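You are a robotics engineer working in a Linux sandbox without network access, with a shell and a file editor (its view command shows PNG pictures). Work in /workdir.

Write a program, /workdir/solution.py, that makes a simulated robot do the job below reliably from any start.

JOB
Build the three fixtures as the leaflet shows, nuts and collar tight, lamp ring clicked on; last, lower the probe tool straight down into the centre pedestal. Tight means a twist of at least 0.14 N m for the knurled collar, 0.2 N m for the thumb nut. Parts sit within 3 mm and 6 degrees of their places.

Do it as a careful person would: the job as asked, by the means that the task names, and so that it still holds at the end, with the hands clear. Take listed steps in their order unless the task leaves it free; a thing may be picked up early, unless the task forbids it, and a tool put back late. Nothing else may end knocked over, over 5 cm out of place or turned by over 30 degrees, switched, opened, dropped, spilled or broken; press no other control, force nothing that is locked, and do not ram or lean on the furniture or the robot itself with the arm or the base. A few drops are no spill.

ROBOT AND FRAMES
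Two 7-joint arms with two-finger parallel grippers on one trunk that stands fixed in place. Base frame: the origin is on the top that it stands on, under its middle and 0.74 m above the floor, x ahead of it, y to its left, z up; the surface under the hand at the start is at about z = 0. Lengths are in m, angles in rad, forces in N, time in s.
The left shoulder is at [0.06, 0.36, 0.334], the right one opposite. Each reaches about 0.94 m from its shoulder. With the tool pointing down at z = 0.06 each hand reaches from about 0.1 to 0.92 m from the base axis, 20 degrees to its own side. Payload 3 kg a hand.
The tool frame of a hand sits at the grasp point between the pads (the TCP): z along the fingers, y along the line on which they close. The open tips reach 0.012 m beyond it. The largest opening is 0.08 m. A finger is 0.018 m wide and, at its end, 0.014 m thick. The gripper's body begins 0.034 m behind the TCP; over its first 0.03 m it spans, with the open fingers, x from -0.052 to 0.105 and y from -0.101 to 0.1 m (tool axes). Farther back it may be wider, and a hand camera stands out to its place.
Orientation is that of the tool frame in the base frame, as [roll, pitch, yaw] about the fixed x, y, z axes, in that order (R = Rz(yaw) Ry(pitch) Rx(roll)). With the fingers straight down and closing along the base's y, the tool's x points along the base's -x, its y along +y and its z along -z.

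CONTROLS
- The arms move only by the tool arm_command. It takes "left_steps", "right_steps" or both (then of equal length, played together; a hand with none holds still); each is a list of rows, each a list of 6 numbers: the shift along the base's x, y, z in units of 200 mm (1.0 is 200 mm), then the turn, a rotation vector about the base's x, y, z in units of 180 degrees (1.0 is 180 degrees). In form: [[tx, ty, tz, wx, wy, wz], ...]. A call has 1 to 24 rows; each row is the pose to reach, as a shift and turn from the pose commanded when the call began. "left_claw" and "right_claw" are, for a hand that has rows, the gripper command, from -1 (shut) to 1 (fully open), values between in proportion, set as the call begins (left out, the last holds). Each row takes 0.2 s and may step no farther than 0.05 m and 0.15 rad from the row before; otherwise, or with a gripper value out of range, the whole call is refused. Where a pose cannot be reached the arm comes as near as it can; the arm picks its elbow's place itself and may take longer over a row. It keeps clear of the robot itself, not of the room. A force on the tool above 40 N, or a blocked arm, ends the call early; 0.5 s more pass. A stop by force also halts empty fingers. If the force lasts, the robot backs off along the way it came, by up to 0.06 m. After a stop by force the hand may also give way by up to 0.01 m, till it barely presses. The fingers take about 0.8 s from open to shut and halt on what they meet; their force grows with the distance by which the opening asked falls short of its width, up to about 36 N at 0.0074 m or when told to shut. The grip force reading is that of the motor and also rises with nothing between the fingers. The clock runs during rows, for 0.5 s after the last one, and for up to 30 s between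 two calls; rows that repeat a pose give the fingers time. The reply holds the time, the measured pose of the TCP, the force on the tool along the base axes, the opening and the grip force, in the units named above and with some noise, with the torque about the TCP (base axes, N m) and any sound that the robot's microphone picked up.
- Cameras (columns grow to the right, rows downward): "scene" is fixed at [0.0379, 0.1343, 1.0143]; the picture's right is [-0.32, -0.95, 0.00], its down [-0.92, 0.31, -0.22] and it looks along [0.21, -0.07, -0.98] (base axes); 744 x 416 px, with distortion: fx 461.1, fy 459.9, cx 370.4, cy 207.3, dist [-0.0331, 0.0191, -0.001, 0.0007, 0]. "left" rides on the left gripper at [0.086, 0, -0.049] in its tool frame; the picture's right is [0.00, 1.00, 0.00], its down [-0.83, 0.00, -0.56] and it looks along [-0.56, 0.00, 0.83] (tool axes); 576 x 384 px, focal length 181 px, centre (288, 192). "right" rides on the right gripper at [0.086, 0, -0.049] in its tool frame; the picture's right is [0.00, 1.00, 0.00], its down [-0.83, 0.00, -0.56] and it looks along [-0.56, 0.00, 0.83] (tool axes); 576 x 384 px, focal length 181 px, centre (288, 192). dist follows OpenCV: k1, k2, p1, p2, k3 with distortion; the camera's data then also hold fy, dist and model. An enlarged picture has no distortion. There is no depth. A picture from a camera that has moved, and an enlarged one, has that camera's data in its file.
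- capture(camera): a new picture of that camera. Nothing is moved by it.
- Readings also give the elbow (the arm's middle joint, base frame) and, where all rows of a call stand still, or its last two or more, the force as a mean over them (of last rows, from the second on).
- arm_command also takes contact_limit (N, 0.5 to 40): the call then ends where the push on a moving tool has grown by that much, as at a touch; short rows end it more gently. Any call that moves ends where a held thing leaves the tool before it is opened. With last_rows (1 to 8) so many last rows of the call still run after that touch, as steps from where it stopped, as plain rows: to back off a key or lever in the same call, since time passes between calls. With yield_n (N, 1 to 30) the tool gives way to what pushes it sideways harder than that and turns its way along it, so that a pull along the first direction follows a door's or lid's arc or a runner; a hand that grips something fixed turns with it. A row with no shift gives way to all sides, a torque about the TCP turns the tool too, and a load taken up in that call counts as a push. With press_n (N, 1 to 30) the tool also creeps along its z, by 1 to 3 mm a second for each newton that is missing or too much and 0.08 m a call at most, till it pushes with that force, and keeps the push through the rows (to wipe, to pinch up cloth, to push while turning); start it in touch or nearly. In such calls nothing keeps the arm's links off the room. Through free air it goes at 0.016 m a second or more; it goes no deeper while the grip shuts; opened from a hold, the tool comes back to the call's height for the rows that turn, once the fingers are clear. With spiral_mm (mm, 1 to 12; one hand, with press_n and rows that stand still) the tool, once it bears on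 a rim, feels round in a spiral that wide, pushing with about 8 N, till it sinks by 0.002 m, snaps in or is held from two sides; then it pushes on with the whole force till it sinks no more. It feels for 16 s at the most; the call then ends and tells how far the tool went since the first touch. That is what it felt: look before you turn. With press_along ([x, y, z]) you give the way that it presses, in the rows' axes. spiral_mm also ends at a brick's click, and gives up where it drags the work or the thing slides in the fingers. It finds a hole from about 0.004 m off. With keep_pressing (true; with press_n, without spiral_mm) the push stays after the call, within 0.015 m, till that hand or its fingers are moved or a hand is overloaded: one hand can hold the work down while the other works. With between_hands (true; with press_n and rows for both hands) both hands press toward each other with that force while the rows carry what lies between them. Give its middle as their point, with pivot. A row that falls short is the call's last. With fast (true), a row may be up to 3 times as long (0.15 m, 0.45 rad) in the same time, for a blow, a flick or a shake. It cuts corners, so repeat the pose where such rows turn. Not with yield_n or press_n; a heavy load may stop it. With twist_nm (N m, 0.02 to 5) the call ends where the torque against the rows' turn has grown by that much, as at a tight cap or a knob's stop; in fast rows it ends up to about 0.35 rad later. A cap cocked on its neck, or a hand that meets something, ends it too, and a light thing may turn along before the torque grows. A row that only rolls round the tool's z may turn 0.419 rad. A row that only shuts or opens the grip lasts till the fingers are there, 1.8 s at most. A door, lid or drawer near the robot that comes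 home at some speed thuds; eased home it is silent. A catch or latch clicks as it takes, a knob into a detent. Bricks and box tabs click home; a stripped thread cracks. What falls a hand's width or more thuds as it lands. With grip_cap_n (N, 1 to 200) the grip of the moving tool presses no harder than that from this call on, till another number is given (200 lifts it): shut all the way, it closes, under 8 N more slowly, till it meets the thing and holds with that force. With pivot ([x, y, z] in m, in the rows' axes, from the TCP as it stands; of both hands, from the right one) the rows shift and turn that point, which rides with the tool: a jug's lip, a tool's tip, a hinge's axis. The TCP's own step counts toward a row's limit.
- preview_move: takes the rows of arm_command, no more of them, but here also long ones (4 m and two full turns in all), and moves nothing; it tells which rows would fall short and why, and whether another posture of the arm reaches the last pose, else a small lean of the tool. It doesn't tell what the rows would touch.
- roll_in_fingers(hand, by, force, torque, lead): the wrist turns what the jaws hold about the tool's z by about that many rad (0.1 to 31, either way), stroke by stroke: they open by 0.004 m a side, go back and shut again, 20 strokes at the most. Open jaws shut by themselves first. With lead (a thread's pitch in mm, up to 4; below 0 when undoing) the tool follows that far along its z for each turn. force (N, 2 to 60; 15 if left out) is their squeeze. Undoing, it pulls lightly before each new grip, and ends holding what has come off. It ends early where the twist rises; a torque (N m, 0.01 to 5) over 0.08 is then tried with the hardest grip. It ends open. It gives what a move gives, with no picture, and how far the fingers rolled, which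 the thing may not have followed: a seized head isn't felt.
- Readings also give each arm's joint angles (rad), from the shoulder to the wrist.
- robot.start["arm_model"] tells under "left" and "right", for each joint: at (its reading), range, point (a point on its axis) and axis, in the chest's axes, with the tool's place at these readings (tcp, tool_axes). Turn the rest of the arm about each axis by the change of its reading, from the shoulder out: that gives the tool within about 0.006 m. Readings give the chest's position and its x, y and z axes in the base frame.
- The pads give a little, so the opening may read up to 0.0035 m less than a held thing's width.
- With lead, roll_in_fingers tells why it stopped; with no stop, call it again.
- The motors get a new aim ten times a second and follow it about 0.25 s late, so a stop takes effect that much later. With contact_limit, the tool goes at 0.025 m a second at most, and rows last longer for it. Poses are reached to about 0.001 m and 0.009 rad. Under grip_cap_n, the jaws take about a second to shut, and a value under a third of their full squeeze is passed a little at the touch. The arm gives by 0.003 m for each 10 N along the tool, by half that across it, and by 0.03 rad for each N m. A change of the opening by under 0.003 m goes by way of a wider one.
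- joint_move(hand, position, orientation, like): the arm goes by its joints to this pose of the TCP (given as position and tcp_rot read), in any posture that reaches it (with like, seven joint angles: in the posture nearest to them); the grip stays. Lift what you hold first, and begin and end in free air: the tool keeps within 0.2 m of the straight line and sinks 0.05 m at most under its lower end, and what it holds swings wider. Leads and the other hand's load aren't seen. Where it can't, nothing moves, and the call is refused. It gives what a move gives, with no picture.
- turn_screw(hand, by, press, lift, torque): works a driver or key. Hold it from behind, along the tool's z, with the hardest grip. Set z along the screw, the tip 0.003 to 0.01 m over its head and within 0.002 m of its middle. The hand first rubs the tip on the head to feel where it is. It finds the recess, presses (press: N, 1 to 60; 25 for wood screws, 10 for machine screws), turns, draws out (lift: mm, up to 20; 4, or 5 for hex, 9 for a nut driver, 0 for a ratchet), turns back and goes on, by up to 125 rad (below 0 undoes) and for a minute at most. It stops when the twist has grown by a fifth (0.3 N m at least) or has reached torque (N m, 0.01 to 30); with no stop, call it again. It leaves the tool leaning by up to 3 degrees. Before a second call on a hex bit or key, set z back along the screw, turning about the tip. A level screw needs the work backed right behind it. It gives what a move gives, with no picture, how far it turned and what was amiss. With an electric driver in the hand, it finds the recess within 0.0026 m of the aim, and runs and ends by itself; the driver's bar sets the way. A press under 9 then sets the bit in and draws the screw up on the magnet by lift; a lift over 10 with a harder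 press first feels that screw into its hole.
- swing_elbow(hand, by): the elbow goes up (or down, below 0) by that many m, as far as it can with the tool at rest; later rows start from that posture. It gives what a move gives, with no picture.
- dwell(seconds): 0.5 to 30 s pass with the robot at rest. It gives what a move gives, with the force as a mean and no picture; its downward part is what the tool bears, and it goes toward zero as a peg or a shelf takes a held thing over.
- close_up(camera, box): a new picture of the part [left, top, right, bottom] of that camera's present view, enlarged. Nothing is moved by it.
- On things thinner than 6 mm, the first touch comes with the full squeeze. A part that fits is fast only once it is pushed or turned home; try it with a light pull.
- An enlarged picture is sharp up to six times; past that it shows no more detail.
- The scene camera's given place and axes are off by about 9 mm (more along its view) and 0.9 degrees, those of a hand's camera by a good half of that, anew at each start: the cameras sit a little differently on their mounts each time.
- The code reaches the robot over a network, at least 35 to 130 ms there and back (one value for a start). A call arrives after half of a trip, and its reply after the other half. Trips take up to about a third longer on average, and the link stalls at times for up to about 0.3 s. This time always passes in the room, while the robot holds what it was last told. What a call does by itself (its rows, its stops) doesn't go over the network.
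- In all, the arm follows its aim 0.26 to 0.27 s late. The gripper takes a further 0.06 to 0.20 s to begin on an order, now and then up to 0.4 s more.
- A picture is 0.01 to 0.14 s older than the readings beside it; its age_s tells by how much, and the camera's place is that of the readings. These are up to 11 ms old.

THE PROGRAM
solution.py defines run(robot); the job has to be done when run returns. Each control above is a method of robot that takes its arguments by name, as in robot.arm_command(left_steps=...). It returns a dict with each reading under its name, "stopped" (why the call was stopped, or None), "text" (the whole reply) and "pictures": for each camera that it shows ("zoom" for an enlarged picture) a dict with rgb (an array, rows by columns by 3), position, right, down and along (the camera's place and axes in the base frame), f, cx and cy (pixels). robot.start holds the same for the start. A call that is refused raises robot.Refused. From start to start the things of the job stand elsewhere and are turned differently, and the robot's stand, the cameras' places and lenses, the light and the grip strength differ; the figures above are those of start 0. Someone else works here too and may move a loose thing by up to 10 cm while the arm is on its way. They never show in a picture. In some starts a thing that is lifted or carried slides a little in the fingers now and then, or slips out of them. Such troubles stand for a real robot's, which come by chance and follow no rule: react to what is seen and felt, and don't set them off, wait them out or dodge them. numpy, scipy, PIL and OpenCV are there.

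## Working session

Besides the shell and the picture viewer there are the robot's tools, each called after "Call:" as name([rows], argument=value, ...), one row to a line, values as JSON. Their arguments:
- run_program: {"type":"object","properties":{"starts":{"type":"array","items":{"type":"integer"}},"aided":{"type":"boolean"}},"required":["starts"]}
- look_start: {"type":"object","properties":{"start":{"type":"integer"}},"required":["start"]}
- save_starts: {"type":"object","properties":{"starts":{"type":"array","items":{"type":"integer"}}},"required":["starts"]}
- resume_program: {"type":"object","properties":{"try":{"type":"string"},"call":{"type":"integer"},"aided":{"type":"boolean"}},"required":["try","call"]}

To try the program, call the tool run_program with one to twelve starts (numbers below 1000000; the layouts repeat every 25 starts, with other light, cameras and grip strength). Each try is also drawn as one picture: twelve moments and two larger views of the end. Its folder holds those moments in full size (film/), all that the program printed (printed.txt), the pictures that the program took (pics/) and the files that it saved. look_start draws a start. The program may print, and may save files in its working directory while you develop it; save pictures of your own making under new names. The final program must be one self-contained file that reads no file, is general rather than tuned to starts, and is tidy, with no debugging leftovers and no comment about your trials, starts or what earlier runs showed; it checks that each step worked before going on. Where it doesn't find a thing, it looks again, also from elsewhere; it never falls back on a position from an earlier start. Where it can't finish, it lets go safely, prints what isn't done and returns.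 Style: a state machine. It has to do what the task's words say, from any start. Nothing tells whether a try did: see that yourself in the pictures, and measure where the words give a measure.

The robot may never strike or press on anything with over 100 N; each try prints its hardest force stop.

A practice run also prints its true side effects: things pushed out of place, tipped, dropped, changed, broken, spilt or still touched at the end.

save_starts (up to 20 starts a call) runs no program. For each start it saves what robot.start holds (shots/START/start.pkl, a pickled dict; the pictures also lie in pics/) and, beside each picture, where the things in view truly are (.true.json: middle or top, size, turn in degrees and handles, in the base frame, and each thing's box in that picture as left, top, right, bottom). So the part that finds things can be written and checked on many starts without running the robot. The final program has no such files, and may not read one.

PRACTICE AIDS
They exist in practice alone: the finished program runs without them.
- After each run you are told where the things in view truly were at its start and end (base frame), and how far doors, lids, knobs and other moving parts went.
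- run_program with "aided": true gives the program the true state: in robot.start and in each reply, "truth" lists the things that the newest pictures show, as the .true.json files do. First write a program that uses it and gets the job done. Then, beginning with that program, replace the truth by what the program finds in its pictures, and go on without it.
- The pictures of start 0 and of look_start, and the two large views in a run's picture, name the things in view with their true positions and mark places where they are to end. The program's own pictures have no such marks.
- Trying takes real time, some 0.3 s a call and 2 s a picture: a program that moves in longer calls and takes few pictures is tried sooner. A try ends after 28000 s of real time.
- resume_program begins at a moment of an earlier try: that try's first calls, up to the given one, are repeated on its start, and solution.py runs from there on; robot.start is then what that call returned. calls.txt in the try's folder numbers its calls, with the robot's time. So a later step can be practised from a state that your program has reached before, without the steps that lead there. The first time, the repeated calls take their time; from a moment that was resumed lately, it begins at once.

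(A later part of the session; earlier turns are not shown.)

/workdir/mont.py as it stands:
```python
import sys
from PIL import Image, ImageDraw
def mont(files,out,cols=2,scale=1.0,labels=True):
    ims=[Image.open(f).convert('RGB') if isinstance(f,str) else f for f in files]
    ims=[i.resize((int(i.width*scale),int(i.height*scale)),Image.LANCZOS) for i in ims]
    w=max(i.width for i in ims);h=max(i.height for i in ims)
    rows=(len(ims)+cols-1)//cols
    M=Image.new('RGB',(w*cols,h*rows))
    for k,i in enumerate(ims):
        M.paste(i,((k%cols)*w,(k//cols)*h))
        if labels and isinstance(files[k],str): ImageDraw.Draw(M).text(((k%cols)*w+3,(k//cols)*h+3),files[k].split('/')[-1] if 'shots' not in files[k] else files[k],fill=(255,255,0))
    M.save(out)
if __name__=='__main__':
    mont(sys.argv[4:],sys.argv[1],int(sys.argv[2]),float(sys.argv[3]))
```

```bash
cd /workdir && sed -n 270,520p src/g_job.py; cat hooks.py; cat xdrop.py
```

```text
        return State.SEARCH

    def feasible(self, plan):
        """Whether the arm has a way to the part and on to its goal."""
        arm, opening = plan.arm, plan.grip.width + CLEARANCE
        pick = self.scene[self.part] * plan.grip.pose
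        if any(arm is other and np.linalg.norm(turn_of(pose.R.T @ pick.R)) < 4 * DEG and np.linalg.norm(pose.p - pick.p) < 8 * MM
               for other, pose in self.unreachable):
            return False
        way = self.scene.route(arm, arm.aim, arm.joints, self.descent(plan), opening)
        return bool(way and (plan.purpose is Purpose.DRAG or self.scene.route(
            arm, pick, way.joints_at_end, self.delivery(plan, plan.grip.pose), opening, (self.part, plan.grip.pose.inv()))))

    def descent(self, plan):
        """The hand's last poses on its way to the part."""
        pick = self.scene[self.part] * plan.grip.pose
        return [pick * HOVER, pick] + [plan.goal * plan.grip.pose] * (plan.purpose is Purpose.DRAG)

    def delivery(self, plan, grip):
        """The hand's last poses on the part's way to its goal."""
        lift = {Purpose.SEAT: self.step.depth + 16 * MM, Purpose.FETCH: 14 * MM, Purpose.PASS: 0}[plan.purpose]
        return [(plan.goal * grip).shifted(UP * lift), plan.goal * grip]

    def seated(self, pose, above=0.0):
        """Whether a part at this pose is in its seat, or no more than so far above it. Tools may lean in their holes."""
        error = self.scene.seat(self.step).inv() * pose
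        swing = abs(wrap(error.yaw, self.part.period)) if self.part.period else 0
        play = 2 if self.part in TOOLS else 1
        return (np.linalg.norm(error.p[:2]) < 2.3 * MM * play and -2.3 * MM < error.p[2] < 2.3 * MM + above
                and swing < 4.5 * DEG and error.tilt < 4.5 * DEG * play)

    def plan(self):
        if self.fastened and self.seated(self.scene[self.part]):
            self.done += 1
            return State.NEXT_STEP
        self.rounds += 1
        self.chosen = next(filter(self.feasible, Planner(self.scene, self.step).plans()), None)
        if self.chosen and self.rounds <= ROUNDS:
            return State.APPROACH
        self.problem = "there is no way to grip it"
        return State.GIVE_UP

    def approach(self):
        """Brings the hand over the part and takes a close look at it."""
        guess, grip = self.scene[self.part], self.chosen.grip
        self.make_way(self.arm)
        stopped = self.travel(self.arm, *self.descent(self.chosen), opening=grip.width + CLEARANCE)
        if stopped:
            self.unreachable.append((self.arm, guess * grip.pose))
            return State.PLAN if stopped == NO_WAY else self.retry(f"the arm did not get there ({stopped})", State.PLAN)
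        fit = self.recognise(spins(self.part, guess), [self.sight(self.arm, (self.part, guess))], 6 * MM)
        if fit.support < (LIKELY - 0.08 if self.inspected else SURE):
            return State.INSPECT if fit.support > 0.3 or self.inspected else self.retry("it is not where it was", self.seek())
        self.scene[self.part] = fit.pose
        if np.linalg.norm(turn_of(fit.pose.R @ guess.R.T)) > 10 * DEG:
            return State.PLAN
        if self.chosen.purpose is Purpose.DRAG:
            return State.DRAG
        if self.scene.effort(self.arm, fit.pose, grip, self.scene.obstacles(self.part, near=fit.pose.p)) == np.inf:
            return State.PLAN
        return State.GRASP

    def drag(self):
        """Slides the part along under the fingertips. It lags behind them, so it is then looked for anew."""
        arm, pose = self.arm, self.scene[self.part]
        start, shift = pose * self.chosen.grip.pose, (self.chosen.goal.p - pose.p) * [1, 1, 0]
        arm.settle(start.shifted(UP * 4 * MM), start.R[:, 2])
        arm.touch(start.shifted(-UP * 6 * MM), 3)
        stopped = arm.move(arm.aim.shifted(shift), speed=0.03, press_n=5, press_along=[0, 0, -1])
        arm.move(arm.aim.shifted(UP * 8 * MM), arm.aim.shifted(UP * 8 * MM) * HOVER, speed=0.08, rest=2)
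        self.unreachable.append((arm, start))
        state = self.seek(pose.p + shift / 2)
        return self.retry("it could not be slid", state) if stopped else state

    def close_on(self, arm, hand, grip):
        """Takes the part with the hand at this pose. Returns what went wrong, or None."""
        part, back = self.part, hand.R[:, 2]
        clear = (grip.pose.to_local(part.skin)[:, 2].max() + TIP + 3 * MM)
        arm.settle(hand.shifted(back * clear), back)
        if arm.touch(hand, 6) and np.linalg.norm(arm.pose.p - hand.p) > 2.2 * MM:
            return "the fingers met something on their way to it"
        arm.set_opening(0)
        return None if grip.fits(arm.opening) else "the fingers did not close on it"

    def back_off(self, arm, grip, by=HOVER):
        arm.set_opening(max(grip.width + CLEARANCE, arm.opening))
        arm.move(arm.pose * by, speed=0.08, rest=2)

    def grasp(self):
        arm, grip, pose = self.arm, self.chosen.grip, self.scene[self.part]
        problem = self.close_on(arm, pose * grip.pose, grip)
        if problem:
            self.back_off(arm, grip)
            self.unreachable.append((arm, pose * grip.pose))
            return self.retry(problem, State.INSPECT)
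        self.held = grip.pose.inv().shifted(arm.pose.to_local((pose * grip.pose).p) * [1, 0, 1])
        if self.step.thread and self.seated(pose, self.step.thread):
            return State.SCREW if self.step.twist else State.CLICK
        return State.CARRY

    def carry(self):
        path = self.delivery(self.chosen, self.held.inv())
        if self.travel(self.arm, *path) or not self.holding():
            return State.RECOVER
        if self.chosen.purpose is Purpose.FETCH:
            self.arm.touch(path[-1].shifted(-UP * MM), 3)
        return {Purpose.SEAT: State.ALIGN, Purpose.FETCH: State.RELEASE, Purpose.PASS: State.TAKE}[self.chosen.purpose]

    def take(self):
        """The other hand takes the part by its top, and the first lets go."""
        part, giver, sequel = self.part, self.arm, self.chosen.sequel
        taker, grip, guess = sequel.arm, sequel.grip, self.arm.pose * self.held
        if self.travel(taker, guess * grip.pose * STAND_OFF, guess * grip.pose, opening=grip.width + CLEARANCE):
            self.park(taker)
            return State.RECOVER
        views = [self.sight(arm, (part, guess), margin=10 * MM) for arm in self.arms]
        views = [view.behind(other.blockers) for view, other in zip(views, views[::-1])]
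        pose = self.in_both_views(guess, views).pose
        problem = self.close_on(taker, pose * grip.pose, grip) if self.holding() else "it is gone"
        loser = taker if problem else giver
        if not problem:
            self.held = grip.pose.inv().shifted(taker.pose.to_local((pose * grip.pose).p) * [1, 0, 1])
        self.back_off(loser, grip if problem else self.chosen.grip, STAND_OFF)
        self.chosen = self.chosen if problem else sequel
        self.park(loser)
        return State.RECOVER if problem or not self.holding() else State.CARRY

    def recover(self):
        """After a carry that went wrong: takes the part back, or looks for it if it has left the fingers."""
        arm, origin = self.arm, self.scene[self.part]
        if self.holding():
            self.unreachable.append((arm, origin * self.chosen.grip.pose))
            self.chosen = self.chosen._replace(goal=origin, purpose=Purpose.FETCH)
            return self.retry("the way was blocked", State.CARRY)
        centre, self.held = (arm.pose * self.held).p, None
        arm.move(arm.pose * HOVER, speed=0.1)
        return self.retry("it slipped out of the fingers", self.seek(centre))

    # ------------------------------------------------------------ putting it in

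    def align(self):
        """Measures the held part and its host in one picture."""
        step, arm, goal = self.step, self.arm, self.chosen.goal
        host = self.scene[step.host]
        on_plate = step.host is BASE_PLATE
        view = self.sight(arm, (self.part, arm.pose * self.held), (self.part, goal) if on_plate else (step.host, host))
        held = self.in_hand(view)
        self.held = view.hand.inv() * held.pose
        if not on_plate:
            fit = self.refine(step.host, host, [view], 2 * MM if step.host is CORE else MM, [(held.pose, self.part.shape)])
            if fit.support > LIKELY:
                self.scene[step.host] = fit.pose
        skew = wrap(self.scene[step.host].yaw - self.scene[BASE_PLATE].yaw, np.pi)
        self.skew = skew if step.host is CORE and abs(skew) > 2.5 * DEG else 0.0
        self.chosen = self.chosen._replace(goal=Pose(self.scene.seat(step).p, goal.R))
        return State.INSERT

    def height(self):
        """How far the held part is above its goal."""
        return (self.arm.pose * self.held).p[2] - self.chosen.goal.p[2]

    def insert(self):
        step, arm = self.step, self.arm
        seated, allowed = self.chosen.goal * Pose.level((0, 0, 0), self.skew) * self.held.inv(), step.thread + 2.2 * MM
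        arm.settle(seated.shifted(UP * (step.depth + 1.5 * MM)))
        self.link.heard = ""
        arm.touch(seated.shifted(-UP * 6 * MM), 7)
        before = np.inf
        while self.holding() and allowed < self.height() < before - 1.5 * MM:
            before = self.height()
            arm.move(arm.aim, rest=2, press_n=10, press_along=[0, 0, -1], spiral_mm=min(2 + self.failures, 4))
        if not self.holding():
            return State.RECOVER
        if self.height() > allowed + (0 if step.thread else np.clip(step.depth - 5 * MM, 0, 4 * MM)):
            arm.move(self.delivery(self.chosen, self.held.inv())[0], speed=0.04, rest=2)
            return self.retry("it did not go in", State.ALIGN)
        if self.skew:
            turns = (-self.skew - np.sign(self.skew) * SLOT_PLAY, -self.skew)
            arm.move(*(arm.aim.shifted(UP * MM).turned(UP * angle, np.zeros(3)) for angle in turns), rest=2)
        return State.SCREW if step.twist else State.CLICK if step.click else State.RELEASE

    def screw(self):
        """Starts the thread under a light push, then turns the part down, setting the fingers back after every few strokes."""
        arm, seated, twist = self.arm, self.chosen.goal * self.held.inv(), self.step.twist
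        stroke = min(arm.roll(arm.aim) + (45 * arm.side + 145) * DEG, 145 * DEG)
        arm.move(arm.aim.turned(-UP * stroke, np.zeros(3)), press_n=4, press_along=[0, 0, -1], twist_nm=twist)
        arm.set_opening(self.chosen.grip.width + CLEARANCE)
        for _ in range(14):
            arm.move(Pose.level(seated.p + UP * MM, arm.pose.yaw), speed=0.03, rest=1)
            reply = self.link.call("roll_in_fingers", hand=arm.hand, by=10, force=20, torque=twist * 1.5, lead=1.0)
            arm.aim = arm.pose
            if reply["stopped"] or "stopped:" in reply["text"]:
                break
        self.fastened = "rose to the torque" in reply["text"]
        return State.RELEASE

    def click(self):
        """Presses the part home until it is heard to snap on, or holds against a light pull."""
        arm = self.arm
        if "snap" not in self.link.heard:
            arm.move(arm.aim, rest=10, press_n=self.step.click, press_along=[0, 0, -1])
            arm.move(arm.aim, rest=4, press_n=1, press_along=[0, 0, -1])
        if "snap" not in self.link.heard and not arm.touch(arm.aim.shifted(UP * 5 * MM), 4):
            arm.move(self.delivery(self.chosen, self.held.inv())[0], speed=0.04, rest=2)
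            return self.retry("it did not click on", State.ALIGN)
        self.fastened = True
        return State.RELEASE

    def release(self):
        goal = self.chosen.goal
        self.scene[self.part] = Pose(np.r_[(self.arm.pose * self.held).p[:2], goal.p[2]], goal.R)
        self.held, self.inspected = None, False
        self.back_off(self.arm, self.chosen.grip)
        return State.CHECK

    def check(self):
        """Looks at the part where it was left."""
        guess = self.scene[self.part]
        fit = self.refine(self.part, guess, [self.sight(self.arm, (self.part, guess))], 3 * MM)
        if fit.support < SURE or self.chosen.purpose is Purpose.SEAT and not self.seated(fit.pose):
            return State.INSPECT
        self.scene[self.part] = fit.pose
        return State.PLAN

    # ------------------------------------------------------------ ending

    def give_up(self):
        """Puts back what the hand holds, and tells what is left to do."""
        if self.held and self.holding():
            place = self.scene[self.part] * self.held.inv()
            self.travel(self.arm, place.shifted(UP * 14 * MM))
            self.arm.touch(self.arm.aim.shifted(-UP * (self.arm.aim * self.held).p[2]), 3)
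            self.arm.set_opening(self.chosen.grip.width + CLEARANCE)
        self.held = None
        print(f"Stopped at the {self.part.name}: {self.problem}.")
        print("Not done:", ", ".join(step.part.name for step in STEPS[self.done:]))
        return State.RETIRE

    def retire(self):
        for arm in self.arms:
            self.park(arm)
        return State.DONE


def run(robot):
    Job(robot).run()


# ======================= development hooks
import pickle, time, io, re, traceback
from PIL import Image
np.set_printoptions(precision=2, suppress=True, linewidth=200)
cv2.setNumThreads(1)
_LOG = open('log.txt', 'w')
_N = {'calls': 0, 'state': 0, 'pic': 0}
def log(*a):
    _print(*a, file=_LOG, flush=True)
_print = print
def show(P): return '(%.1f %.1f %.1f y%.1f t%.1f)' % (*(P.p * 1000), P.yaw / DEG, P.tilt / DEG)
def overlay(view, items, gamma=0.7):
    im = (255 * (view.smooth / 255) ** gamma).astype(np.uint8)
    for shape, pose in items:
        e = Edges(shape, pose, view, 0.6 * MM, np.clip(shape_size(shape) / 25, 0.6 * MM, 3 * MM))
        if not len(e.points): continue
        e.match(0.4 * MM); ok = (np.abs(e.errors(pose)) < np.maximum(0.45 * MM, 1.1 * e.scale)) & (e.weight > 0.25)
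        for p, o in zip(e.pixels, ok):
            cv2.circle(im, tuple(int(round(x * 16)) for x in p), 12, (0, 255, 0) if o else (255, 0, 255), -1, cv2.LINE_AA, 4)
    return Image.fromarray(im).rotate(180)
_KINDS = {k.name: k for k in [BASE_PLATE, LEAFLET, PARTS_RACK, TOOL_RACK, STAND] + [s.part for s in STEPS]}
class _P(pickle.Pickler):
    def persistent_id(s, o):
        if isinstance(o, Kind): return ('kind', o.name)
        if isinstance(o, Link): return ('link', '')
        if isinstance(o, State): return ('state', o.name)
        if isinstance(o, Purpose): return ('purpose', o.name)
        if isinstance(o, type) and o.__name__ in globals() and globals()[o.__name__] is o and o.__module__ == Pose.__module__: return ('class', o.__name__)
class _U(pickle.Unpickler):
    def persistent_load(s, i):
        return _KINDS[i[1]] if i[0] == 'kind' else s.link if i[0] == 'link' else State[i[1]] if i[0] == 'state' else Purpose[i[1]] if i[0] == 'purpose' else globals()[i[1]]
def dump(o, f): 
    with open(f, 'wb') as h: _P(h).dump(o)
_call = Link.call
def _logged(self, control, **k):
    t = time.time()
    try: r = _call(self, control, **k)
    except self.robot.Refused as e:
        log('  *REFUSED', control, e); raise
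    _N['calls'] += 1
    if control in ('capture', 'close_up'): return r
    if control == 'preview_move':
        log('   #%d preview %s' % (_N['calls'], 'ok' if 'every row is in reach' in r['text'] else r['text'][:150])); return r
    h = k.get('hand') or ('left' if 'left_steps' in k else 'right')
    opts = {a: (round(b, 3) if isinstance(b, float) else b) for a, b in k.items() if 'steps' not in a and a not in ('hand', 'position', 'orientation', 'like')}
    R = Rotation.from_euler('xyz', r[h + '_tcp_rot']).as_matrix() @ FLIP
    said = ' | '.join(l for l in r['text'].split('\n') if not re.match(r'(clock|left_|right_|chest|left joints|right joints|stops so far)', l) and l.strip())
    said = re.sub('the force on the tool changed by as much as was asked[^|]*', 'TOUCH', said).replace('; the commanded pose is now the measured one', '').replace(' tool went since the first touch', '').replace('it sank and bears again, or is held from two sides', 'SANK').replace('stopped in row', 'stop row').replace(' (right hand)', '').replace(' (left hand)', '')
    log(('  *' if said or 'press_n' in k or 'contact_limit' in k or control not in ('arm_command', 'joint_move') else '   ') + '#%d t%.0f %s%s %s %s -> %s o%.1f F%s T%s q%s %s' % (_N['calls'], r['clock'], h[0], len(k.get(h + '_steps', '')), '' if control == 'arm_command' else control, opts or '',
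        show(Pose(r[h + '_position'], R)), r[h + '_opening'] * 1000, r[h + '_wrist_force'], r[h + '_ft_torque'], str(np.round(r[h + '_joint angles'], 1).tolist()).replace(' ', ''), said[:420]))
    return r
Link.call = _logged
def _watch(name, get):
    f = getattr(Job, name)
    def g(self, *a, **k):
        r = f(self, *a, **k)
        kind, guess, views = get(self, *a, **k)
        _N['pic'] += 1
        log('  FIT%d %s %s sup %.2f n%d d=%s %s' % (_N['pic'], name, kind.name, r.support, r.count, (r.pose.p - guess.p) * 1000, show(r.pose)))
        overlay(views[0], [(kind.shape, r.pose)]).save('fit%03d.jpg' % _N['pic'], quality=88)
        dump((kind, guess, r.pose, [(v.__dict__ | {'smooth': v.smooth.round().astype(np.uint8)}) for v in views]), 'fit%03d.pkl' % _N['pic'])
        return r
    setattr(Job, name, g)
_watch('refine', lambda self, kind, guess, views, shift, also=(), **k: (kind, guess, [v.behind(self.scene.blockers(kind, guess.p) + list(also)) for v in views]))
_watch('in_hand', lambda self, view, *a, **k: (self.part, view.hand * self.held, [view]))
_watch('slanted', lambda self, kind, guess, views: (kind, guess, views))
_watch("in_both_views", lambda self, guess, views: (self.part, guess, views))
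_enter = Job.enter
STOP = lambda job, state: False
def _entered(self, state):
    _N['state'] += 1
    if STOP(self, state): return State.DONE
    keep = {k: v for k, v in self.__dict__.items() if not (k in ('tiles', 'overviews') and state.value > State.MAP.value)}
    if state.value > State.MAP.value:
        for a in self.arms: a.shots = []
    if state.name in ('MAP', 'NEXT_STEP', 'PLAN', 'GRASP', 'ALIGN', 'INSERT', 'SCREW', 'CLICK', 'SEARCH', 'DRAG', 'CARRY', 'RELEASE', 'INSPECT', 'TAKE'):
        dump((state, keep, dict(_N)), 'state%03d.pkl' % _N['state'])
    extra = ''
    if state is State.APPROACH: extra = '%s grip %s w%.0f goal %s %s' % (self.arm.hand, show(self.chosen.grip.pose), self.chosen.grip.width * 1000, show(self.chosen.goal), self.chosen.purpose.name)
    if state is State.RELEASE and self.held: extra = 'height %.2f' % (self.height() * 1000)
    log('S%d #%d %s %s real %.0f %s' % (_N['state'], _N['calls'], state.name, self.part.name if self.done < len(STEPS) else '', time.time() - _T0, extra))
    r = _enter(self, state)
    if state is State.MAP:
        for k, t in self.scene.things.items(): log('    ', k.name, show(t.pose))
    return r
Job.enter = _entered
def print(*a):
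    _print(*a); log('PRINT', *a)
_T0 = time.time()
RESUME = None
def run(robot):
    try:
        if RESUME is None:
            return Job(robot).run()
        import base64, zlib
        u = _U(io.BytesIO(zlib.decompress(base64.b64decode(RESUME)))); u.link = Link(robot)
        state, keep, n = u.load(); _N.update(n); _N['state'] -= 1
        job = Job.__new__(Job); job.tiles, job.overviews = {}, {}; job.__dict__.update(keep)
        if 'left_position' not in robot.start: u.link.call('dwell', seconds=0.5)
        resumed(job, state)
    except Exception:
        log(traceback.format_exc()); raise
def resumed(job, state): job.run(state)
_ih = Job.in_hand
def _in_hand(self, view):
    r = _ih(self, view)
    guess, shape, frame = view.hand * self.held, self.part.shape, (view.hand.R, view.hand.p)
    spread = np.array([0.5 * MM, 0.25 * MM, 0.3 * MM, 0.004, 0.01, 0.004 * bool(self.part.period)])
    slid = search_shape(shape, guess, [view], step_grid((4 * MM, MM), 0, (8 * MM, MM), 0, (12 * DEG, 3 * DEG), 0), spread * [2, 1, 10, 1, 6, 1], *frame)
    log('    slid %.2f %.2f' % (r.support, slid.support), view.hand.to_local(slid.pose.p) * 1000 - self.held.p * 1000, turn_of(guess.R.T @ slid.pose.R) / DEG)
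    return r
Job.in_hand = _in_hand
# drop every part once on purpose
SEED = 1
ONLY = None
_D = {'left': None, 'seen': set()}
_carry = Job.carry
def carry(self):
    rng = np.random.default_rng([SEED, self.done, int(self.link.robot.start['left_position'][0] * 1e4), int(self.link.robot.start['left_position'][1] * 1e4) % 1000])
    if self.part not in _D['seen'] and (ONLY is None or self.done in ONLY):
        _D['seen'].add(self.part)
        far = np.linalg.norm((self.chosen.goal.p - self.scene[self.part].p)[:2])
        _D['left'], _D['width'] = int(rng.uniform(2, 5 + far / 0.018)), self.chosen.grip.width
    r = _carry(self); _D['left'] = None
    return r
Job.carry = carry
_call2 = Link.call
def _dropping(self, control, **k):
    if _D['left'] is None or control != 'arm_command': return _call2(self, control, **k)
    h = 'left' if 'left_steps' in k else 'right'; rows = k[h + '_steps']
    if len(rows) < _D['left']:
        _D['left'] -= len(rows); return _call2(self, control, **k)
    n, _D['left'] = _D['left'], None
    _call2(self, control, **{h + '_steps': rows[:n]})
    r = _call2(self, control, **{h + '_steps': [[0] * 6] * 2, h + '_claw': min((_D['width'] + 0.004) / 0.04 - 1, 1)})
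    log('  *DROP at', np.array(r[h + '_position']) * 1000)
    r = _call2(self, control, **{h + '_steps': [[0] * 6], h + '_claw': -1})
    return dict(r, stopped='dropped')
Link.call = _dropping
def screw(self):
    self.held = None; self.back_off(self.arm, self.chosen.grip)
    self.scene[self.part] = self.chosen.goal.shifted(UP * self.step.thread); self.done += 1
    return State.NEXT_STEP
Job.screw = screw
_give = Job.give_up
LOST = set()
def give_up(self):
    _give(self); LOST.add(self.part); self.done += 1
    return State.NEXT_STEP
Job.give_up = give_up
_next = Job.next_step
def next_step(self):
    while self.done < len(STEPS) and (self.step.host in LOST or self.part in (STEEL, BLUE_RING) and CHROME in LOST
                                      or self.part is NUTS[0] and ROTARY in LOST or self.part is NUTS[1] and NEST in LOST):
        LOST.add(self.part); self.done += 1
    return _next(self)
Job.next_step = next_step
_print0 = _print
def print(*a):
    log('PRINT', *a)
    if 'Stopped' in str(a[0]): _print0(*a)
```

```bash
cd /workdir && cat mkset.py ts.py tb.py tb2.py dev.py ed.py ld.py fv.py; cat ls1 lq lg; ls runs | tail -20; df -h . | tail -1
```

```text
"""collects (scene, part, scan views, later accepted pose) from logs"""
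import re,sys,glob,pickle,os
out=[]
for d in sorted(glob.glob('runs/0[23][0-9]_start*')):
    if not os.path.exists(d+'/log.txt') or int(d[5:8])<29: continue
    L=open(d+'/log.txt').read().split('\n'); cur=None; group=[]; last=None
    for l in L:
        m=re.match(r'S(\d+) #(\d+) (\w+) (.*?) real (\d+)',l)
        if m:
            if m[3]=='SEARCH': cur=dict(dir=d,S=int(m[1]),part=m[4],fit=None); group.append(cur)
            else: cur=None
            if m[3] in('PLAN','GIVE_UP') and group:
                for g in group:
                    if g['fit']: g['plan']=int(m[1]) if m[3]=='PLAN' else None; g['last']=last; out.append(g)
                group=[]
        m=re.match(r'  FIT(\d+) .* sup (\S+) n(\d+)',l)
        if m:
            last=int(m[1])
            if cur and not cur['fit']: cur['fit']=int(m[1])
pickle.dump(out,open('set.pkl','wb'))
for i,g in enumerate(out): print(i,g['dir'][5:],g['S'],g['part'],g['fit'],g['plan'],end=' | ')
from ld import *
import sys,time
S=pickle.load(open('set.pkl','rb'))
mode=sys.argv[1]
for i in map(int,sys.argv[2:]):
    g=S[i]; _,job,_=ldp(f"{g['dir']}/state{g['S']:03d}.pkl"); kind,_,_,views=ldfit(f"{g['dir']}/fit{g['fit']:03d}.pkl")
    scene=job['scene']
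    for k,t in list(scene.things.items()): scene[k]=t.pose
    true=None
    if g['plan']: true=ldp(f"{g['dir']}/state{g['plan']:03d}.pkl")[1]['scene'].things.get(kind); true=true and true.pose
    for v in views: v.blockers=[(v.hand,gripper(0.08))]
    t=time.time(); others=scene.others(kind,*[STAND]*(kind is STEEL))
    views=[v.among(others) for v in views]; t1=time.time()-t
    rests=kind.rests if mode=='r' else list(kind.slants())
    fits=sorted([f for r in rests for f in find_lying(kind,r,views,others)],key=lambda f:-f.support)
    print(i,kind.name,'true',true and (np.round(true.to_world(kind.middle)*1000),round(true.tilt/DEG)),'%d rests %.1fs %.1fs'%(len(rests),t1,time.time()-t))
    print('    ',' | '.join('%s%.2f n%d %s t%d'%('*' if true and np.linalg.norm(f.pose.to_world(kind.middle)-true.to_world(kind.middle))<0.012 else '',f.support,f.count,np.round(f.pose.to_world(kind.middle)*1000).astype(int),f.pose.tilt/DEG) for f in fits[:5]),flush=True)
from ld import *
import sys,time
S=pickle.load(open('set.pkl','rb'))
def case(i):
    g=S[i]; _,job,_=ldp(f"{g['dir']}/state{g['S']:03d}.pkl"); kind,_,_,views=ldfit(f"{g['dir']}/fit{g['fit']:03d}.pkl")
    scene=job['scene']
    for k,t in list(scene.things.items()): scene[k]=t.pose
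    for v in views: v.blockers=[(v.hand,gripper(0.08))]
    others=scene.others(kind,*[STAND]*(kind is STEEL))
    return kind,scene,[v.among(others) for v in views]
def brute(kind,mid,views,r=9):
    steps=step_grid((r*MM,1.5*MM),(r*MM,1.5*MM),(6*MM,2*MM),0,0,0); out=[]
    for rest in kind.rests+list(kind.slants()):
        for yaw in np.arange(0,360,15) if np.sin(rest.tilt)>.1 or kind.period else [0]:
            p=Pose.level((0,0,0),yaw*DEG)*rest; p=p.shifted(mid-p.to_world(kind.middle))
            s=scan_shape(kind.shape,p,views,steps)[0]
            out.append(fit_shape(kind.shape,s,views,[3*MM]*3+[.15]*3,1.2*MM,pivot=s.to_world(kind.middle)))
    return sorted(out,key=lambda f:-f.support)
if __name__=='__main__':
  ims=[]
  for ids,mid in (((62,63),(363,207,17)),((102,103),(372,201,17))):
    mid=np.array(mid)*MM; V=[]
    for i in ids:
        kind,scene,views=case(i); V.append(max(views,key=lambda v:min(*v.project(mid)[0],*(v.size-v.project(mid)[0]))))
    t=time.time(); fits=brute(kind,mid,V)
    print(time.time()-t,[(round(f.support,2),np.round(f.pose.to_world(kind.middle)*1000),round(f.pose.tilt/DEG)) for f in fits[:6]])
    for v in V:
        v2=copy(v); v2.smooth=v.smooth*(1-0.5*v.known[...,None]); ims.append(overlay(v2,[(kind.shape,fits[0].pose)],crop=60,scale=3,size=(500,400)))
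        ims.append(overlay(v,[],size=(500,400)))
  mont(ims,'v/a.png',4)
from tb import *
ims=[]
for ids,mid in (((62,63),(365,200,20)),((102,103),(372,201,20)),((107,),(436,-338,30)),('033_start9:186',None),('033_start8:125',None)):
    if mid:
        mid=np.array(mid)*MM; V=[]
        for i in ids:
            kind,scene,views=case(i); V.append(max(views,key=lambda v:min(*v.project(mid)[0],*(v.size-v.project(mid)[0]))).behind(scene.blockers(kind,mid)))
    else:
        d,n=ids.split(':'); kind,g,p,V=ldfit(f'runs/{d}/fit{int(n):03d}.pkl'); mid=p.to_world(kind.middle)+[0.005,-0.006,0.007]
    t=time.time(); f=find_tumbled(kind,mid,V)
    print(round(time.time()-t),kind.name,round(f.support,2),f.count,np.round(f.pose.to_world(kind.middle)*1000),round(f.pose.tilt/DEG),flush=True)
    for v in V: ims.append(overlay(v,[(kind.shape,f.pose)],crop=60,scale=2,size=(400,300)))
mont(ims,'v/a.png',5)
import os; os.environ["OMP_NUM_THREADS"]=os.environ["OPENBLAS_NUM_THREADS"]="1"
"""helpers for offline work"""
import pickle,glob,os
from PIL import Image
from mont import mont
_src=''.join(open(f).read() for f in sorted(glob.glob('/workdir/src/[a-y]_*.py')))
exec(compile(_src,'solution_src','exec'))
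np.set_printoptions(precision=2,suppress=True,linewidth=200)
def overlay(view,items,gamma=0.7,crop=None,scale=1,size=None):
    im=(255*(view.smooth/255)**gamma).astype(np.uint8)
    if scale!=1: im=cv2.resize(im,None,fx=scale,fy=scale,interpolation=cv2.INTER_CUBIC)
    allp=[]
    for shape,pose in items:
        e=Edges(shape,pose,view,0.6*MM,np.clip(shape_size(shape)/25,0.6*MM,3*MM))
        if not len(e.points): continue
        e.match(0.4*MM); ok=(np.abs(e.errors(pose))<np.maximum(0.45*MM,1.1*e.scale))&(e.weight>0.25)
        allp.append(e.pixels)
        for p,o in zip(e.pixels,ok):
            cv2.circle(im,tuple(int(round(x*16)) for x in (p+.5)*scale-.5),12,(0,255,0) if o else (255,0,255),-1,cv2.LINE_AA,4)
    I=Image.fromarray(im)
    if crop and allp:
        a=np.vstack(allp)*scale; lo=a.min(0)-crop; hi=a.max(0)+crop
        I=I.crop((int(max(lo[0],0)),int(max(lo[1],0)),int(min(hi[0],I.width)),int(min(hi[1],I.height))))
    if size:
        k=min(size[0]/I.width,size[1]/I.height); I=I.resize((int(I.width*k),int(I.height*k)),Image.LANCZOS)
    return I.rotate(180)
def show(P): return '(%.1f %.1f %.1f yaw %.1f tilt %.1f)'%(*(P.p*1000),P.yaw/DEG,P.tilt/DEG)
import json
def load(start):
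    f=sorted(glob.glob(f'/workdir/runs/01[01]_start{start}/shots.pkl'))[-1]
    return pickle.load(open(f,'rb'))
class FakeArm(Arm):
    def __init__(s,S,h):
        s.hand=h; s.side=1 if h=='left' else -1; s.mount=CAMERA; s.S=[x for x in S if x['hand']==h]
        for x in s.S:
            seen=given_camera(x['pic'])*CAMERA.inv()
            x['shot']=Shot(x['pic'],Pose(x['read'] if 'read' in x else seen.p-x['bias'],seen.R),x['opening'])
        s.shots=[x['shot'] for x in s.S if x['tag'] in('full','cal')]; s.match_readings()
    def views(s,tag): return [s.view(x['shot']) for x in s.S if x['tag']==tag]
def arms(st):
    S=load(st); A={h:FakeArm(S,h) for h in HANDS}
    f=f'/workdir/cache/mounts{st}.pkl'
    if os.path.exists(f):
        M=pickle.load(open(f,'rb'))
        for h in HANDS: A[h].mount=Pose(*M[h])
    return A
def truth(start):
    T={}
    for f in glob.glob(f'/workdir/shots/{start}/pics/*.true.json'):
        for t in json.load(open(f))['things']: T[t['name']+(('L' if t['centre'][1]>0 else 'R') if 'nut' in t['name'] else '')]=t
    return T
def sub(f,a,b):
    f='src/'+f if '/' not in f and f[1]=='_' else f
    s=open(f).read(); assert s.count(a)==1,(f,a[:60],s.count(a)); open(f,'w').write(s.replace(a,b))
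def between(f,a,b,new):
    f='src/'+f if '/' not in f and f[1]=='_' else f
    s=open(f).read(); assert s.count(a)==1,(f,a,s.count(a)); i=s.index(a); j=s.index(b,i+1) if b else len(s); open(f,'w').write(s[:i]+new+s[j:])
from dev import *
import io
_KINDS = {k.name: k for k in [BASE_PLATE, LEAFLET, PARTS_RACK, TOOL_RACK, STAND] + [s.part for s in STEPS]}
class _U(pickle.Unpickler):
    def persistent_load(s, i):
        return _KINDS[i[1]] if i[0] == 'kind' else None if i[0] == 'link' else State[i[1]] if i[0] == 'state' else Purpose[i[1]] if i[0] == 'purpose' else globals()[i[1]]
def ldp(f): return _U(open(f,'rb')).load()
def ldfit(f):
    kind, guess, pose, vs = ldp(f); views=[]
    for d in vs:
        v=View.__new__(View); v.__dict__.update(d); v.smooth=v.smooth.astype(np.float32); views.append(v)
    return kind, guess, pose, views
_ldfit=ldfit
def ldfit(f):
    kind,guess,pose,views=_ldfit(f)
    for v in views:
        v.fields={}
        if not hasattr(v,'known') or v.known is None: v.known=np.zeros(v.size[::-1],np.float32)
    return kind,guess,pose,views
"""fv.py dir n n n : montage of fits (all views), overlay with current models"""
from ld import *
import sys
ims=[]
for n in sys.argv[2:]:
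    kind,guess,pose,views=ldfit(f'runs/{sys.argv[1]}/fit{int(n):03d}.pkl')
    for v in views[:2]:
        im=overlay(v,[(kind.shape,pose)],size=(432,288)); from PIL import ImageDraw; ImageDraw.Draw(im).text((3,3),n,fill=(255,255,0)); ims.append(im)
mont(ims,'v/a.png',3 if len(ims)!=4 else 2)
#!/bin/bash
# one line per step: what happened
python3 - "$@" <<'E'
import re,sys
for d in sys.argv[1:]:
    print('==',d); cur=None; out=''; ns=0
    for l in open(d+'/log.txt'):
        m=re.match(r'S(\d+) #(\d+) (\w+) (.*?) real (\d+) ?(.*)',l)
        if m:
            if m[3]!='SEARCH' and ns: out+=' search×%d'%ns; ns=0
            if m[3]=='NEXT_STEP': out+='\nS%s %ss %s:'%(m[1],m[5],m[4])
            elif m[3]=='APPROACH': out+=' %s%s'%(m[6].split()[-1].lower(),m[6][0].upper())
            elif m[3]=='SEARCH': ns+=1
            elif m[3]=='INSPECT': out+=' insp'
            elif m[3]=='GIVE_UP': out+=' GIVEUP(S%s)'%m[1]
        elif 'DROP' in l: out+=' DROP(%s)'%','.join('%.0f'%float(x) for x in re.findall(r'-?[\d.]+',l))
        elif l.startswith('PRINT') and 'Not done' not in l and 'Stopped' not in l: out+=' [%s]'%re.sub(r'it |the ','',l.split(': ',1)[1].strip())[:22]
        elif 'passed its limit' in l: out+=' 40N!'
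        elif 'spiral' in l: out+=' spiral'
        elif 'REFUSED' in l: out+=' refused'
        elif 'Traceback' in l: out+=' CRASH'
    print('\n'.join(x for x in out.split('\n') if x and not re.fullmatch(r'S\d+ \d+s [a-z ]*:( insp)?( fetch[LR])?( seat[LR])?',x)))
E
#!/bin/bash
# lq dir [from-pattern] [n] : compact log from the first line that matches
W=${W:-210} ./lg $1 | grep -vE "FIT.*sup (0.[89]|1)" | sed -E 's/grip \([^)]*\) //; s/stop row [0-9]+: //; s/([0-9]\.[0-9]{2})[0-9]{5,}/\1/g; s/the force on the tool passed its limit at 40 N.*/40N!/' | sed -n "/${2:-S}/,\$p" | head -${3:-40}
#!/bin/bash
# compact log of the newest (or given) try
d=${1:-$(ls -d runs/*_start* | tail -1)}; grep -E "^S[0-9]+ #[0-9]+ (APPROACH|RELEASE|SEARCH|GIVE|DRAG|INSPECT)|^  \*|FIT|slid|PRINT|Trace|Error|File|preview [lr]" $d/log.txt | sed -E "s/'//g; s/contact_limit/cl/; s/ T\[[^]]*\]//; s/ q\[[^]]*\]//; s/ real [0-9]+//" | grep -vE "cl: 6. -> [^|]*\] *$" | cut -c1-${W:-260}
028_start0
028_start3
029_start0
029_start1
029_start2
029_start5
029_start6
029_start7
030_start3
031_start0
031_start1
031_start2
031_start5
031_start6
031_start7
032_start3
032_start4
033_start8
033_start9
034_start0
/dev/vda        252G  6.2G   75G   8% /
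```

```bash
cd /workdir && for d in runs/033_start8 runs/033_start9; do echo == $d; grep -E "DROP|PRINT" $d/log.txt | cut -c1-170; done; diff src_033/d_find.py src/d_find.py | head -120
```

```text
== runs/033_start8
  *DROP at [271.7 150.9  50.7]
PRINT rotary base: it slipped out of the fingers
PRINT rotary base: the way was blocked
  *DROP at [ 372.5 -445.6  122.6]
PRINT pedestal block: it slipped out of the fingers
  *DROP at [236.8 -68.2  59.3]
PRINT nest base: it slipped out of the fingers
PRINT nest base: it could not be slid
PRINT nest base: it could not be slid
PRINT nest base: it could not be slid
PRINT nest base: it could not be slid
  *DROP at [429.5 167.2 103.6]
PRINT first thumb nut: it slipped out of the fingers
PRINT first thumb nut: the fingers met something on their way to it
PRINT first thumb nut: the fingers met something on their way to it
PRINT Stopped at the first thumb nut: there is no way to grip it.
PRINT Not done: first thumb nut, second thumb nut, chrome barrel, steel plate, brass core, blue ring, spring contact, green cell, pedestal barrel, knurled collar, lamp ri
  *DROP at [ 473.4 -279.8   96.1]
PRINT second thumb nut: it slipped out of the fingers
  *DROP at [386.  205.   96.1]
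PRINT chrome barrel: it slipped out of the fingers
PRINT Stopped at the chrome barrel: it was not found.
PRINT Not done: chrome barrel, steel plate, brass core, blue ring, spring contact, green cell, pedestal barrel, knurled collar, lamp ring, reader housing, key tool, stylu
  *DROP at [382.8  72.6 132.7]
PRINT spring contact: it slipped out of the fingers
PRINT green cell: the arm did not get there (stopped in row 21 (left hand): the force on the tool passed its limit at 44 N (the readings are from after the stop) (hand on
PRINT green cell: the arm did not get there (stopped in row 13 (right hand): the force on the tool passed its limit at 43 N (the readings are from after the stop) (hand o
  *DROP at [330.2 424.3  51.5]
PRINT green cell: it slipped out of the fingers
  *DROP at [384.9  77.9 101.5]
PRINT pedestal barrel: it slipped out of the fingers
  *DROP at [353.2  85.5 116.6]
PRINT knurled collar: it slipped out of the fingers
  *DROP at [427.5 275.9  67.4]
PRINT lamp ring: it slipped out of the fingers
  *DROP at [ 386.6 -384.4  120.6]
PRINT reader housing: it slipped out of the fingers
PRINT Stopped at the reader housing: there is no way to grip it.
PRINT Not done: reader housing, key tool, stylus tool, probe tool
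  *DROP at [ 405.6 -269.1  126.2]
PRINT probe tool: it slipped out of the fingers
== runs/033_start9
  *DROP at [253.5 148.2  52.7]
PRINT rotary base: it slipped out of the fingers
PRINT rotary base: it slipped out of the fingers
  *DROP at [ 420.  -439.9  130.8]
PRINT pedestal block: it slipped out of the fingers
PRINT Stopped at the pedestal block: it was not found.
PRINT Not done: pedestal block, nest base, first thumb nut, second thumb nut, chrome barrel, steel plate, brass core, blue ring, spring contact, green cell, pedestal barr
  *DROP at [ 237.8 -156.8   59.4]
PRINT nest base: it slipped out of the fingers
  *DROP at [403.9 315.  106.8]
PRINT first thumb nut: it slipped out of the fingers
  *DROP at [ 331.2 -420.7  130. ]
PRINT second thumb nut: it slipped out of the fingers
PRINT second thumb nut: the fingers did not close on it
PRINT second thumb nut: it is not where it was
  *DROP at [383.5 205.5  97.6]
PRINT chrome barrel: it slipped out of the fingers
PRINT Stopped at the chrome barrel: there is no way to grip it.
PRINT Not done: chrome barrel, steel plate, brass core, blue ring, spring contact, green cell, pedestal barrel, knurled collar, lamp ring, reader housing, key tool, stylu
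  *DROP at [ 251.4 -175.9   80. ]
PRINT reader housing: it slipped out of the fingers
  *DROP at [ 404.  -349.7  174.7]
PRINT stylus tool: it slipped out of the fingers
PRINT Stopped at the stylus tool: there is no way to grip it.
PRINT Not done: stylus tool, probe tool
39c39
<             layers[:2, seen] = edge_field(image, 1.1)[seen].T
---
>             layers[:2, seen] = edge_field(image, view.sample(pixels, view.known), 1.1)[seen].T
55c55
<     """The cells at which one of the templates matches the layers best, each with that template's number."""
---
>     """Where the templates match the layers best: scores, cells and the numbers of the templates."""
62c62
<         yield np.array([i, j]), numbers[i, j]
---
>         yield best[i, j], np.array([i, j]), numbers[i, j]
66c66
< def candidates(kind, views, zone, foot=0.0):
---
> def candidates(kind, views, zone):
74,75c74,75
<     for cell, number in best_matches(flatten(kind, views, foot + kind.face, low, high, pitch), templates, int(0.3 * kind.size / pitch) + 2):
<         yield Pose.level(np.r_[low + cell * pitch, foot], yaws[number])
---
>     for _, cell, number in best_matches(flatten(kind, views, kind.face, low, high, pitch), templates, int(0.3 * kind.size / pitch) + 2):
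>         yield Pose.level(np.r_[low + cell * pitch, 0], yaws[number])
78,80c78,80
< def toppled_candidates(kind, rest, view, foot):
<     """Poses at which edges and tint in the view best match the thing as it looks after toppling."""
<     pitch = MM if kind.reach < 25 * MM else 1.5 * MM
---
> def lying_candidates(kind, rest, view):
>     """Scores and poses at which edges and tint in the view best match the thing as it looks when it lies in this way."""
>     pitch, foot = MM if kind.reach < 25 * MM else 1.5 * MM, 6 * MM
85c85
<     span = 2 * np.pi if rest.tilt < 170 * DEG else kind.period
---
>     span = 2 * np.pi if np.sin(rest.tilt) > 0.1 else kind.period
97,98c97,98
<     for cell, number in best_matches(flatten(kind, [view], z, low, high, pitch), map(look, yaws), int(0.4 * kind.reach / pitch) + 2):
<         yield Pose.level(np.r_[low + cell * pitch, foot], yaws[number]) * rest
---
>     matches = best_matches(flatten(kind, [view], z, low, high, pitch), map(look, yaws), int(0.4 * kind.reach / pitch) + 2, 4)
>     return [(score, Pose.level(np.r_[low + cell * pitch, foot], yaws[number]) * rest) for score, cell, number in matches]
114a115,122
> def propped(kind, pose, eye, things):
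>     """The lowest pose on the same line of sight at which the thing is clear of the table and the others, or None."""
>     middle = pose.to_world(kind.middle)
>     close = [thing for thing in things if len(nearby(thing.points, middle, kind.reach + 0.04))]
>     poses = (pose.shifted((eye - middle) / (eye - middle)[2] * (height - kind.lowest(pose))) for height in np.arange(0, 0.056, 2 * MM))
>     return next((pose for pose in poses if not clashes(kind, pose.shifted(-UP * 1.5 * MM), close)), None)
> 
> 
124c132
<     if kind.toppled and (pose.tilt > 30 * DEG or kind.toppled[-1].tilt > 170 * DEG):
---
>     if pose.tilt > 30 * DEG or kind.rests[-1].tilt > 170 * DEG:
134,135c142,143
< def find_loose(kind, views, zone, things, foot=0.0):
<     """The best fit of a loose part that stands at the height foot, or None."""
---
> def find_loose(kind, views, zone, things):
>     """The best fit of a loose part that stands on the table, or None."""
140c148
<     for start in islice(plausible(kind, candidates(kind, views, zone, foot), views, things), 3):
---
>     for start in islice(plausible(kind, candidates(kind, views, zone), views, things), 3):
147,152c155,179
< def find_toppled(kind, views, things, foot=0.0):
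<     """Fits of a part that has fallen over and lies at the height foot."""
<     spread = [3 * MM, 3 * MM, 0.5 * MM, 0.01, 0.01, 0.1]
<     return [fit_shape(kind.shape, start, views, spread, 2 * MM, pivot=start.to_world(kind.middle))
<             for rest in kind.toppled for view in views
<             for start in islice(plausible(kind, toppled_candidates(kind, rest, view, foot), views, things), 2)]
---
> def find_lying(kind, rest, views, things):
>     """Fits of a part that lies in about this way, on the table or on other things."""
>     matches = sorted((match for view in views for match in lying_candidates(kind, rest, view)), key=lambda match: -match[0])
>     starts = filter(None, (propped(kind, pose, views[0].camera.p, things) for _, pose in matches if tint_share(kind, pose, views) > 0.4))
>     spread = [3 * MM, 3 * MM, 2 * MM, 0.15, 0.15, 0.1]
>     return [fit_shape(kind.shape, start, views, spread, 2 * MM, pivot=start.to_world(kind.middle)) for start in islice(starts, 2)]
> 
> 
> def find_slanted(kind, start, views, shift, swing, keep):
>     """The best fit of a part that may be so far from the start in any direction, and tipped by so much."""
>     steps = step_grid(*[(shift, 1.5 * MM)] * 3, *[(swing, 8 * DEG)] * 2, 0)
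>     axes = start.R if not kind.period else np.eye(3)
>     return search_shape(kind.shape, start, views, steps, [3 * MM] * 3 + [0.15] * 3, axes, start.to_world(kind.middle), keep)
> 
> 
> def find_tumbled(kind, middle, views):
>     """The best fit of a part that lies in any way, with its middle near this point."""
>     steps, tried = step_grid(*[(16 * MM, kind.reach / 8)] * 3, 0, 0, 0), []
>     for attitude in kind.attitudes((20 if kind.period else 15) * DEG):
>         pose = attitude.shifted(middle)
>         scores = scan_scores(kind.shape, pose, views, steps, np.eye(3), middle, kind.reach / 18)
>         scores[steps[:, 2] < -kind.lowest(pose) - 5 * MM] = 0
>         tried.append((scores.max(), pose.shifted(steps[scores.argmax(), :3])))
>     starts = sorted(tried, key=lambda entry: -entry[0])[:16]
>     return max((find_slanted(kind, start, views, 3 * MM, 8 * DEG, 1) for _, start in starts), key=lambda fit: fit.evidence)
```

```bash
cd /workdir && ls shots; python3 - <<'E'
from mont import mont
from PIL import Image
import glob
ims=[Image.open(glob.glob(f'shots/{s}/pics/*scene.png')[0]).convert('RGB') for s in (0,1,2,3,5,7)]
mont(ims,'v/a.png',2)
E
```

```text
0
1
10
11
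2
3
4
5
6
7
8
9
```

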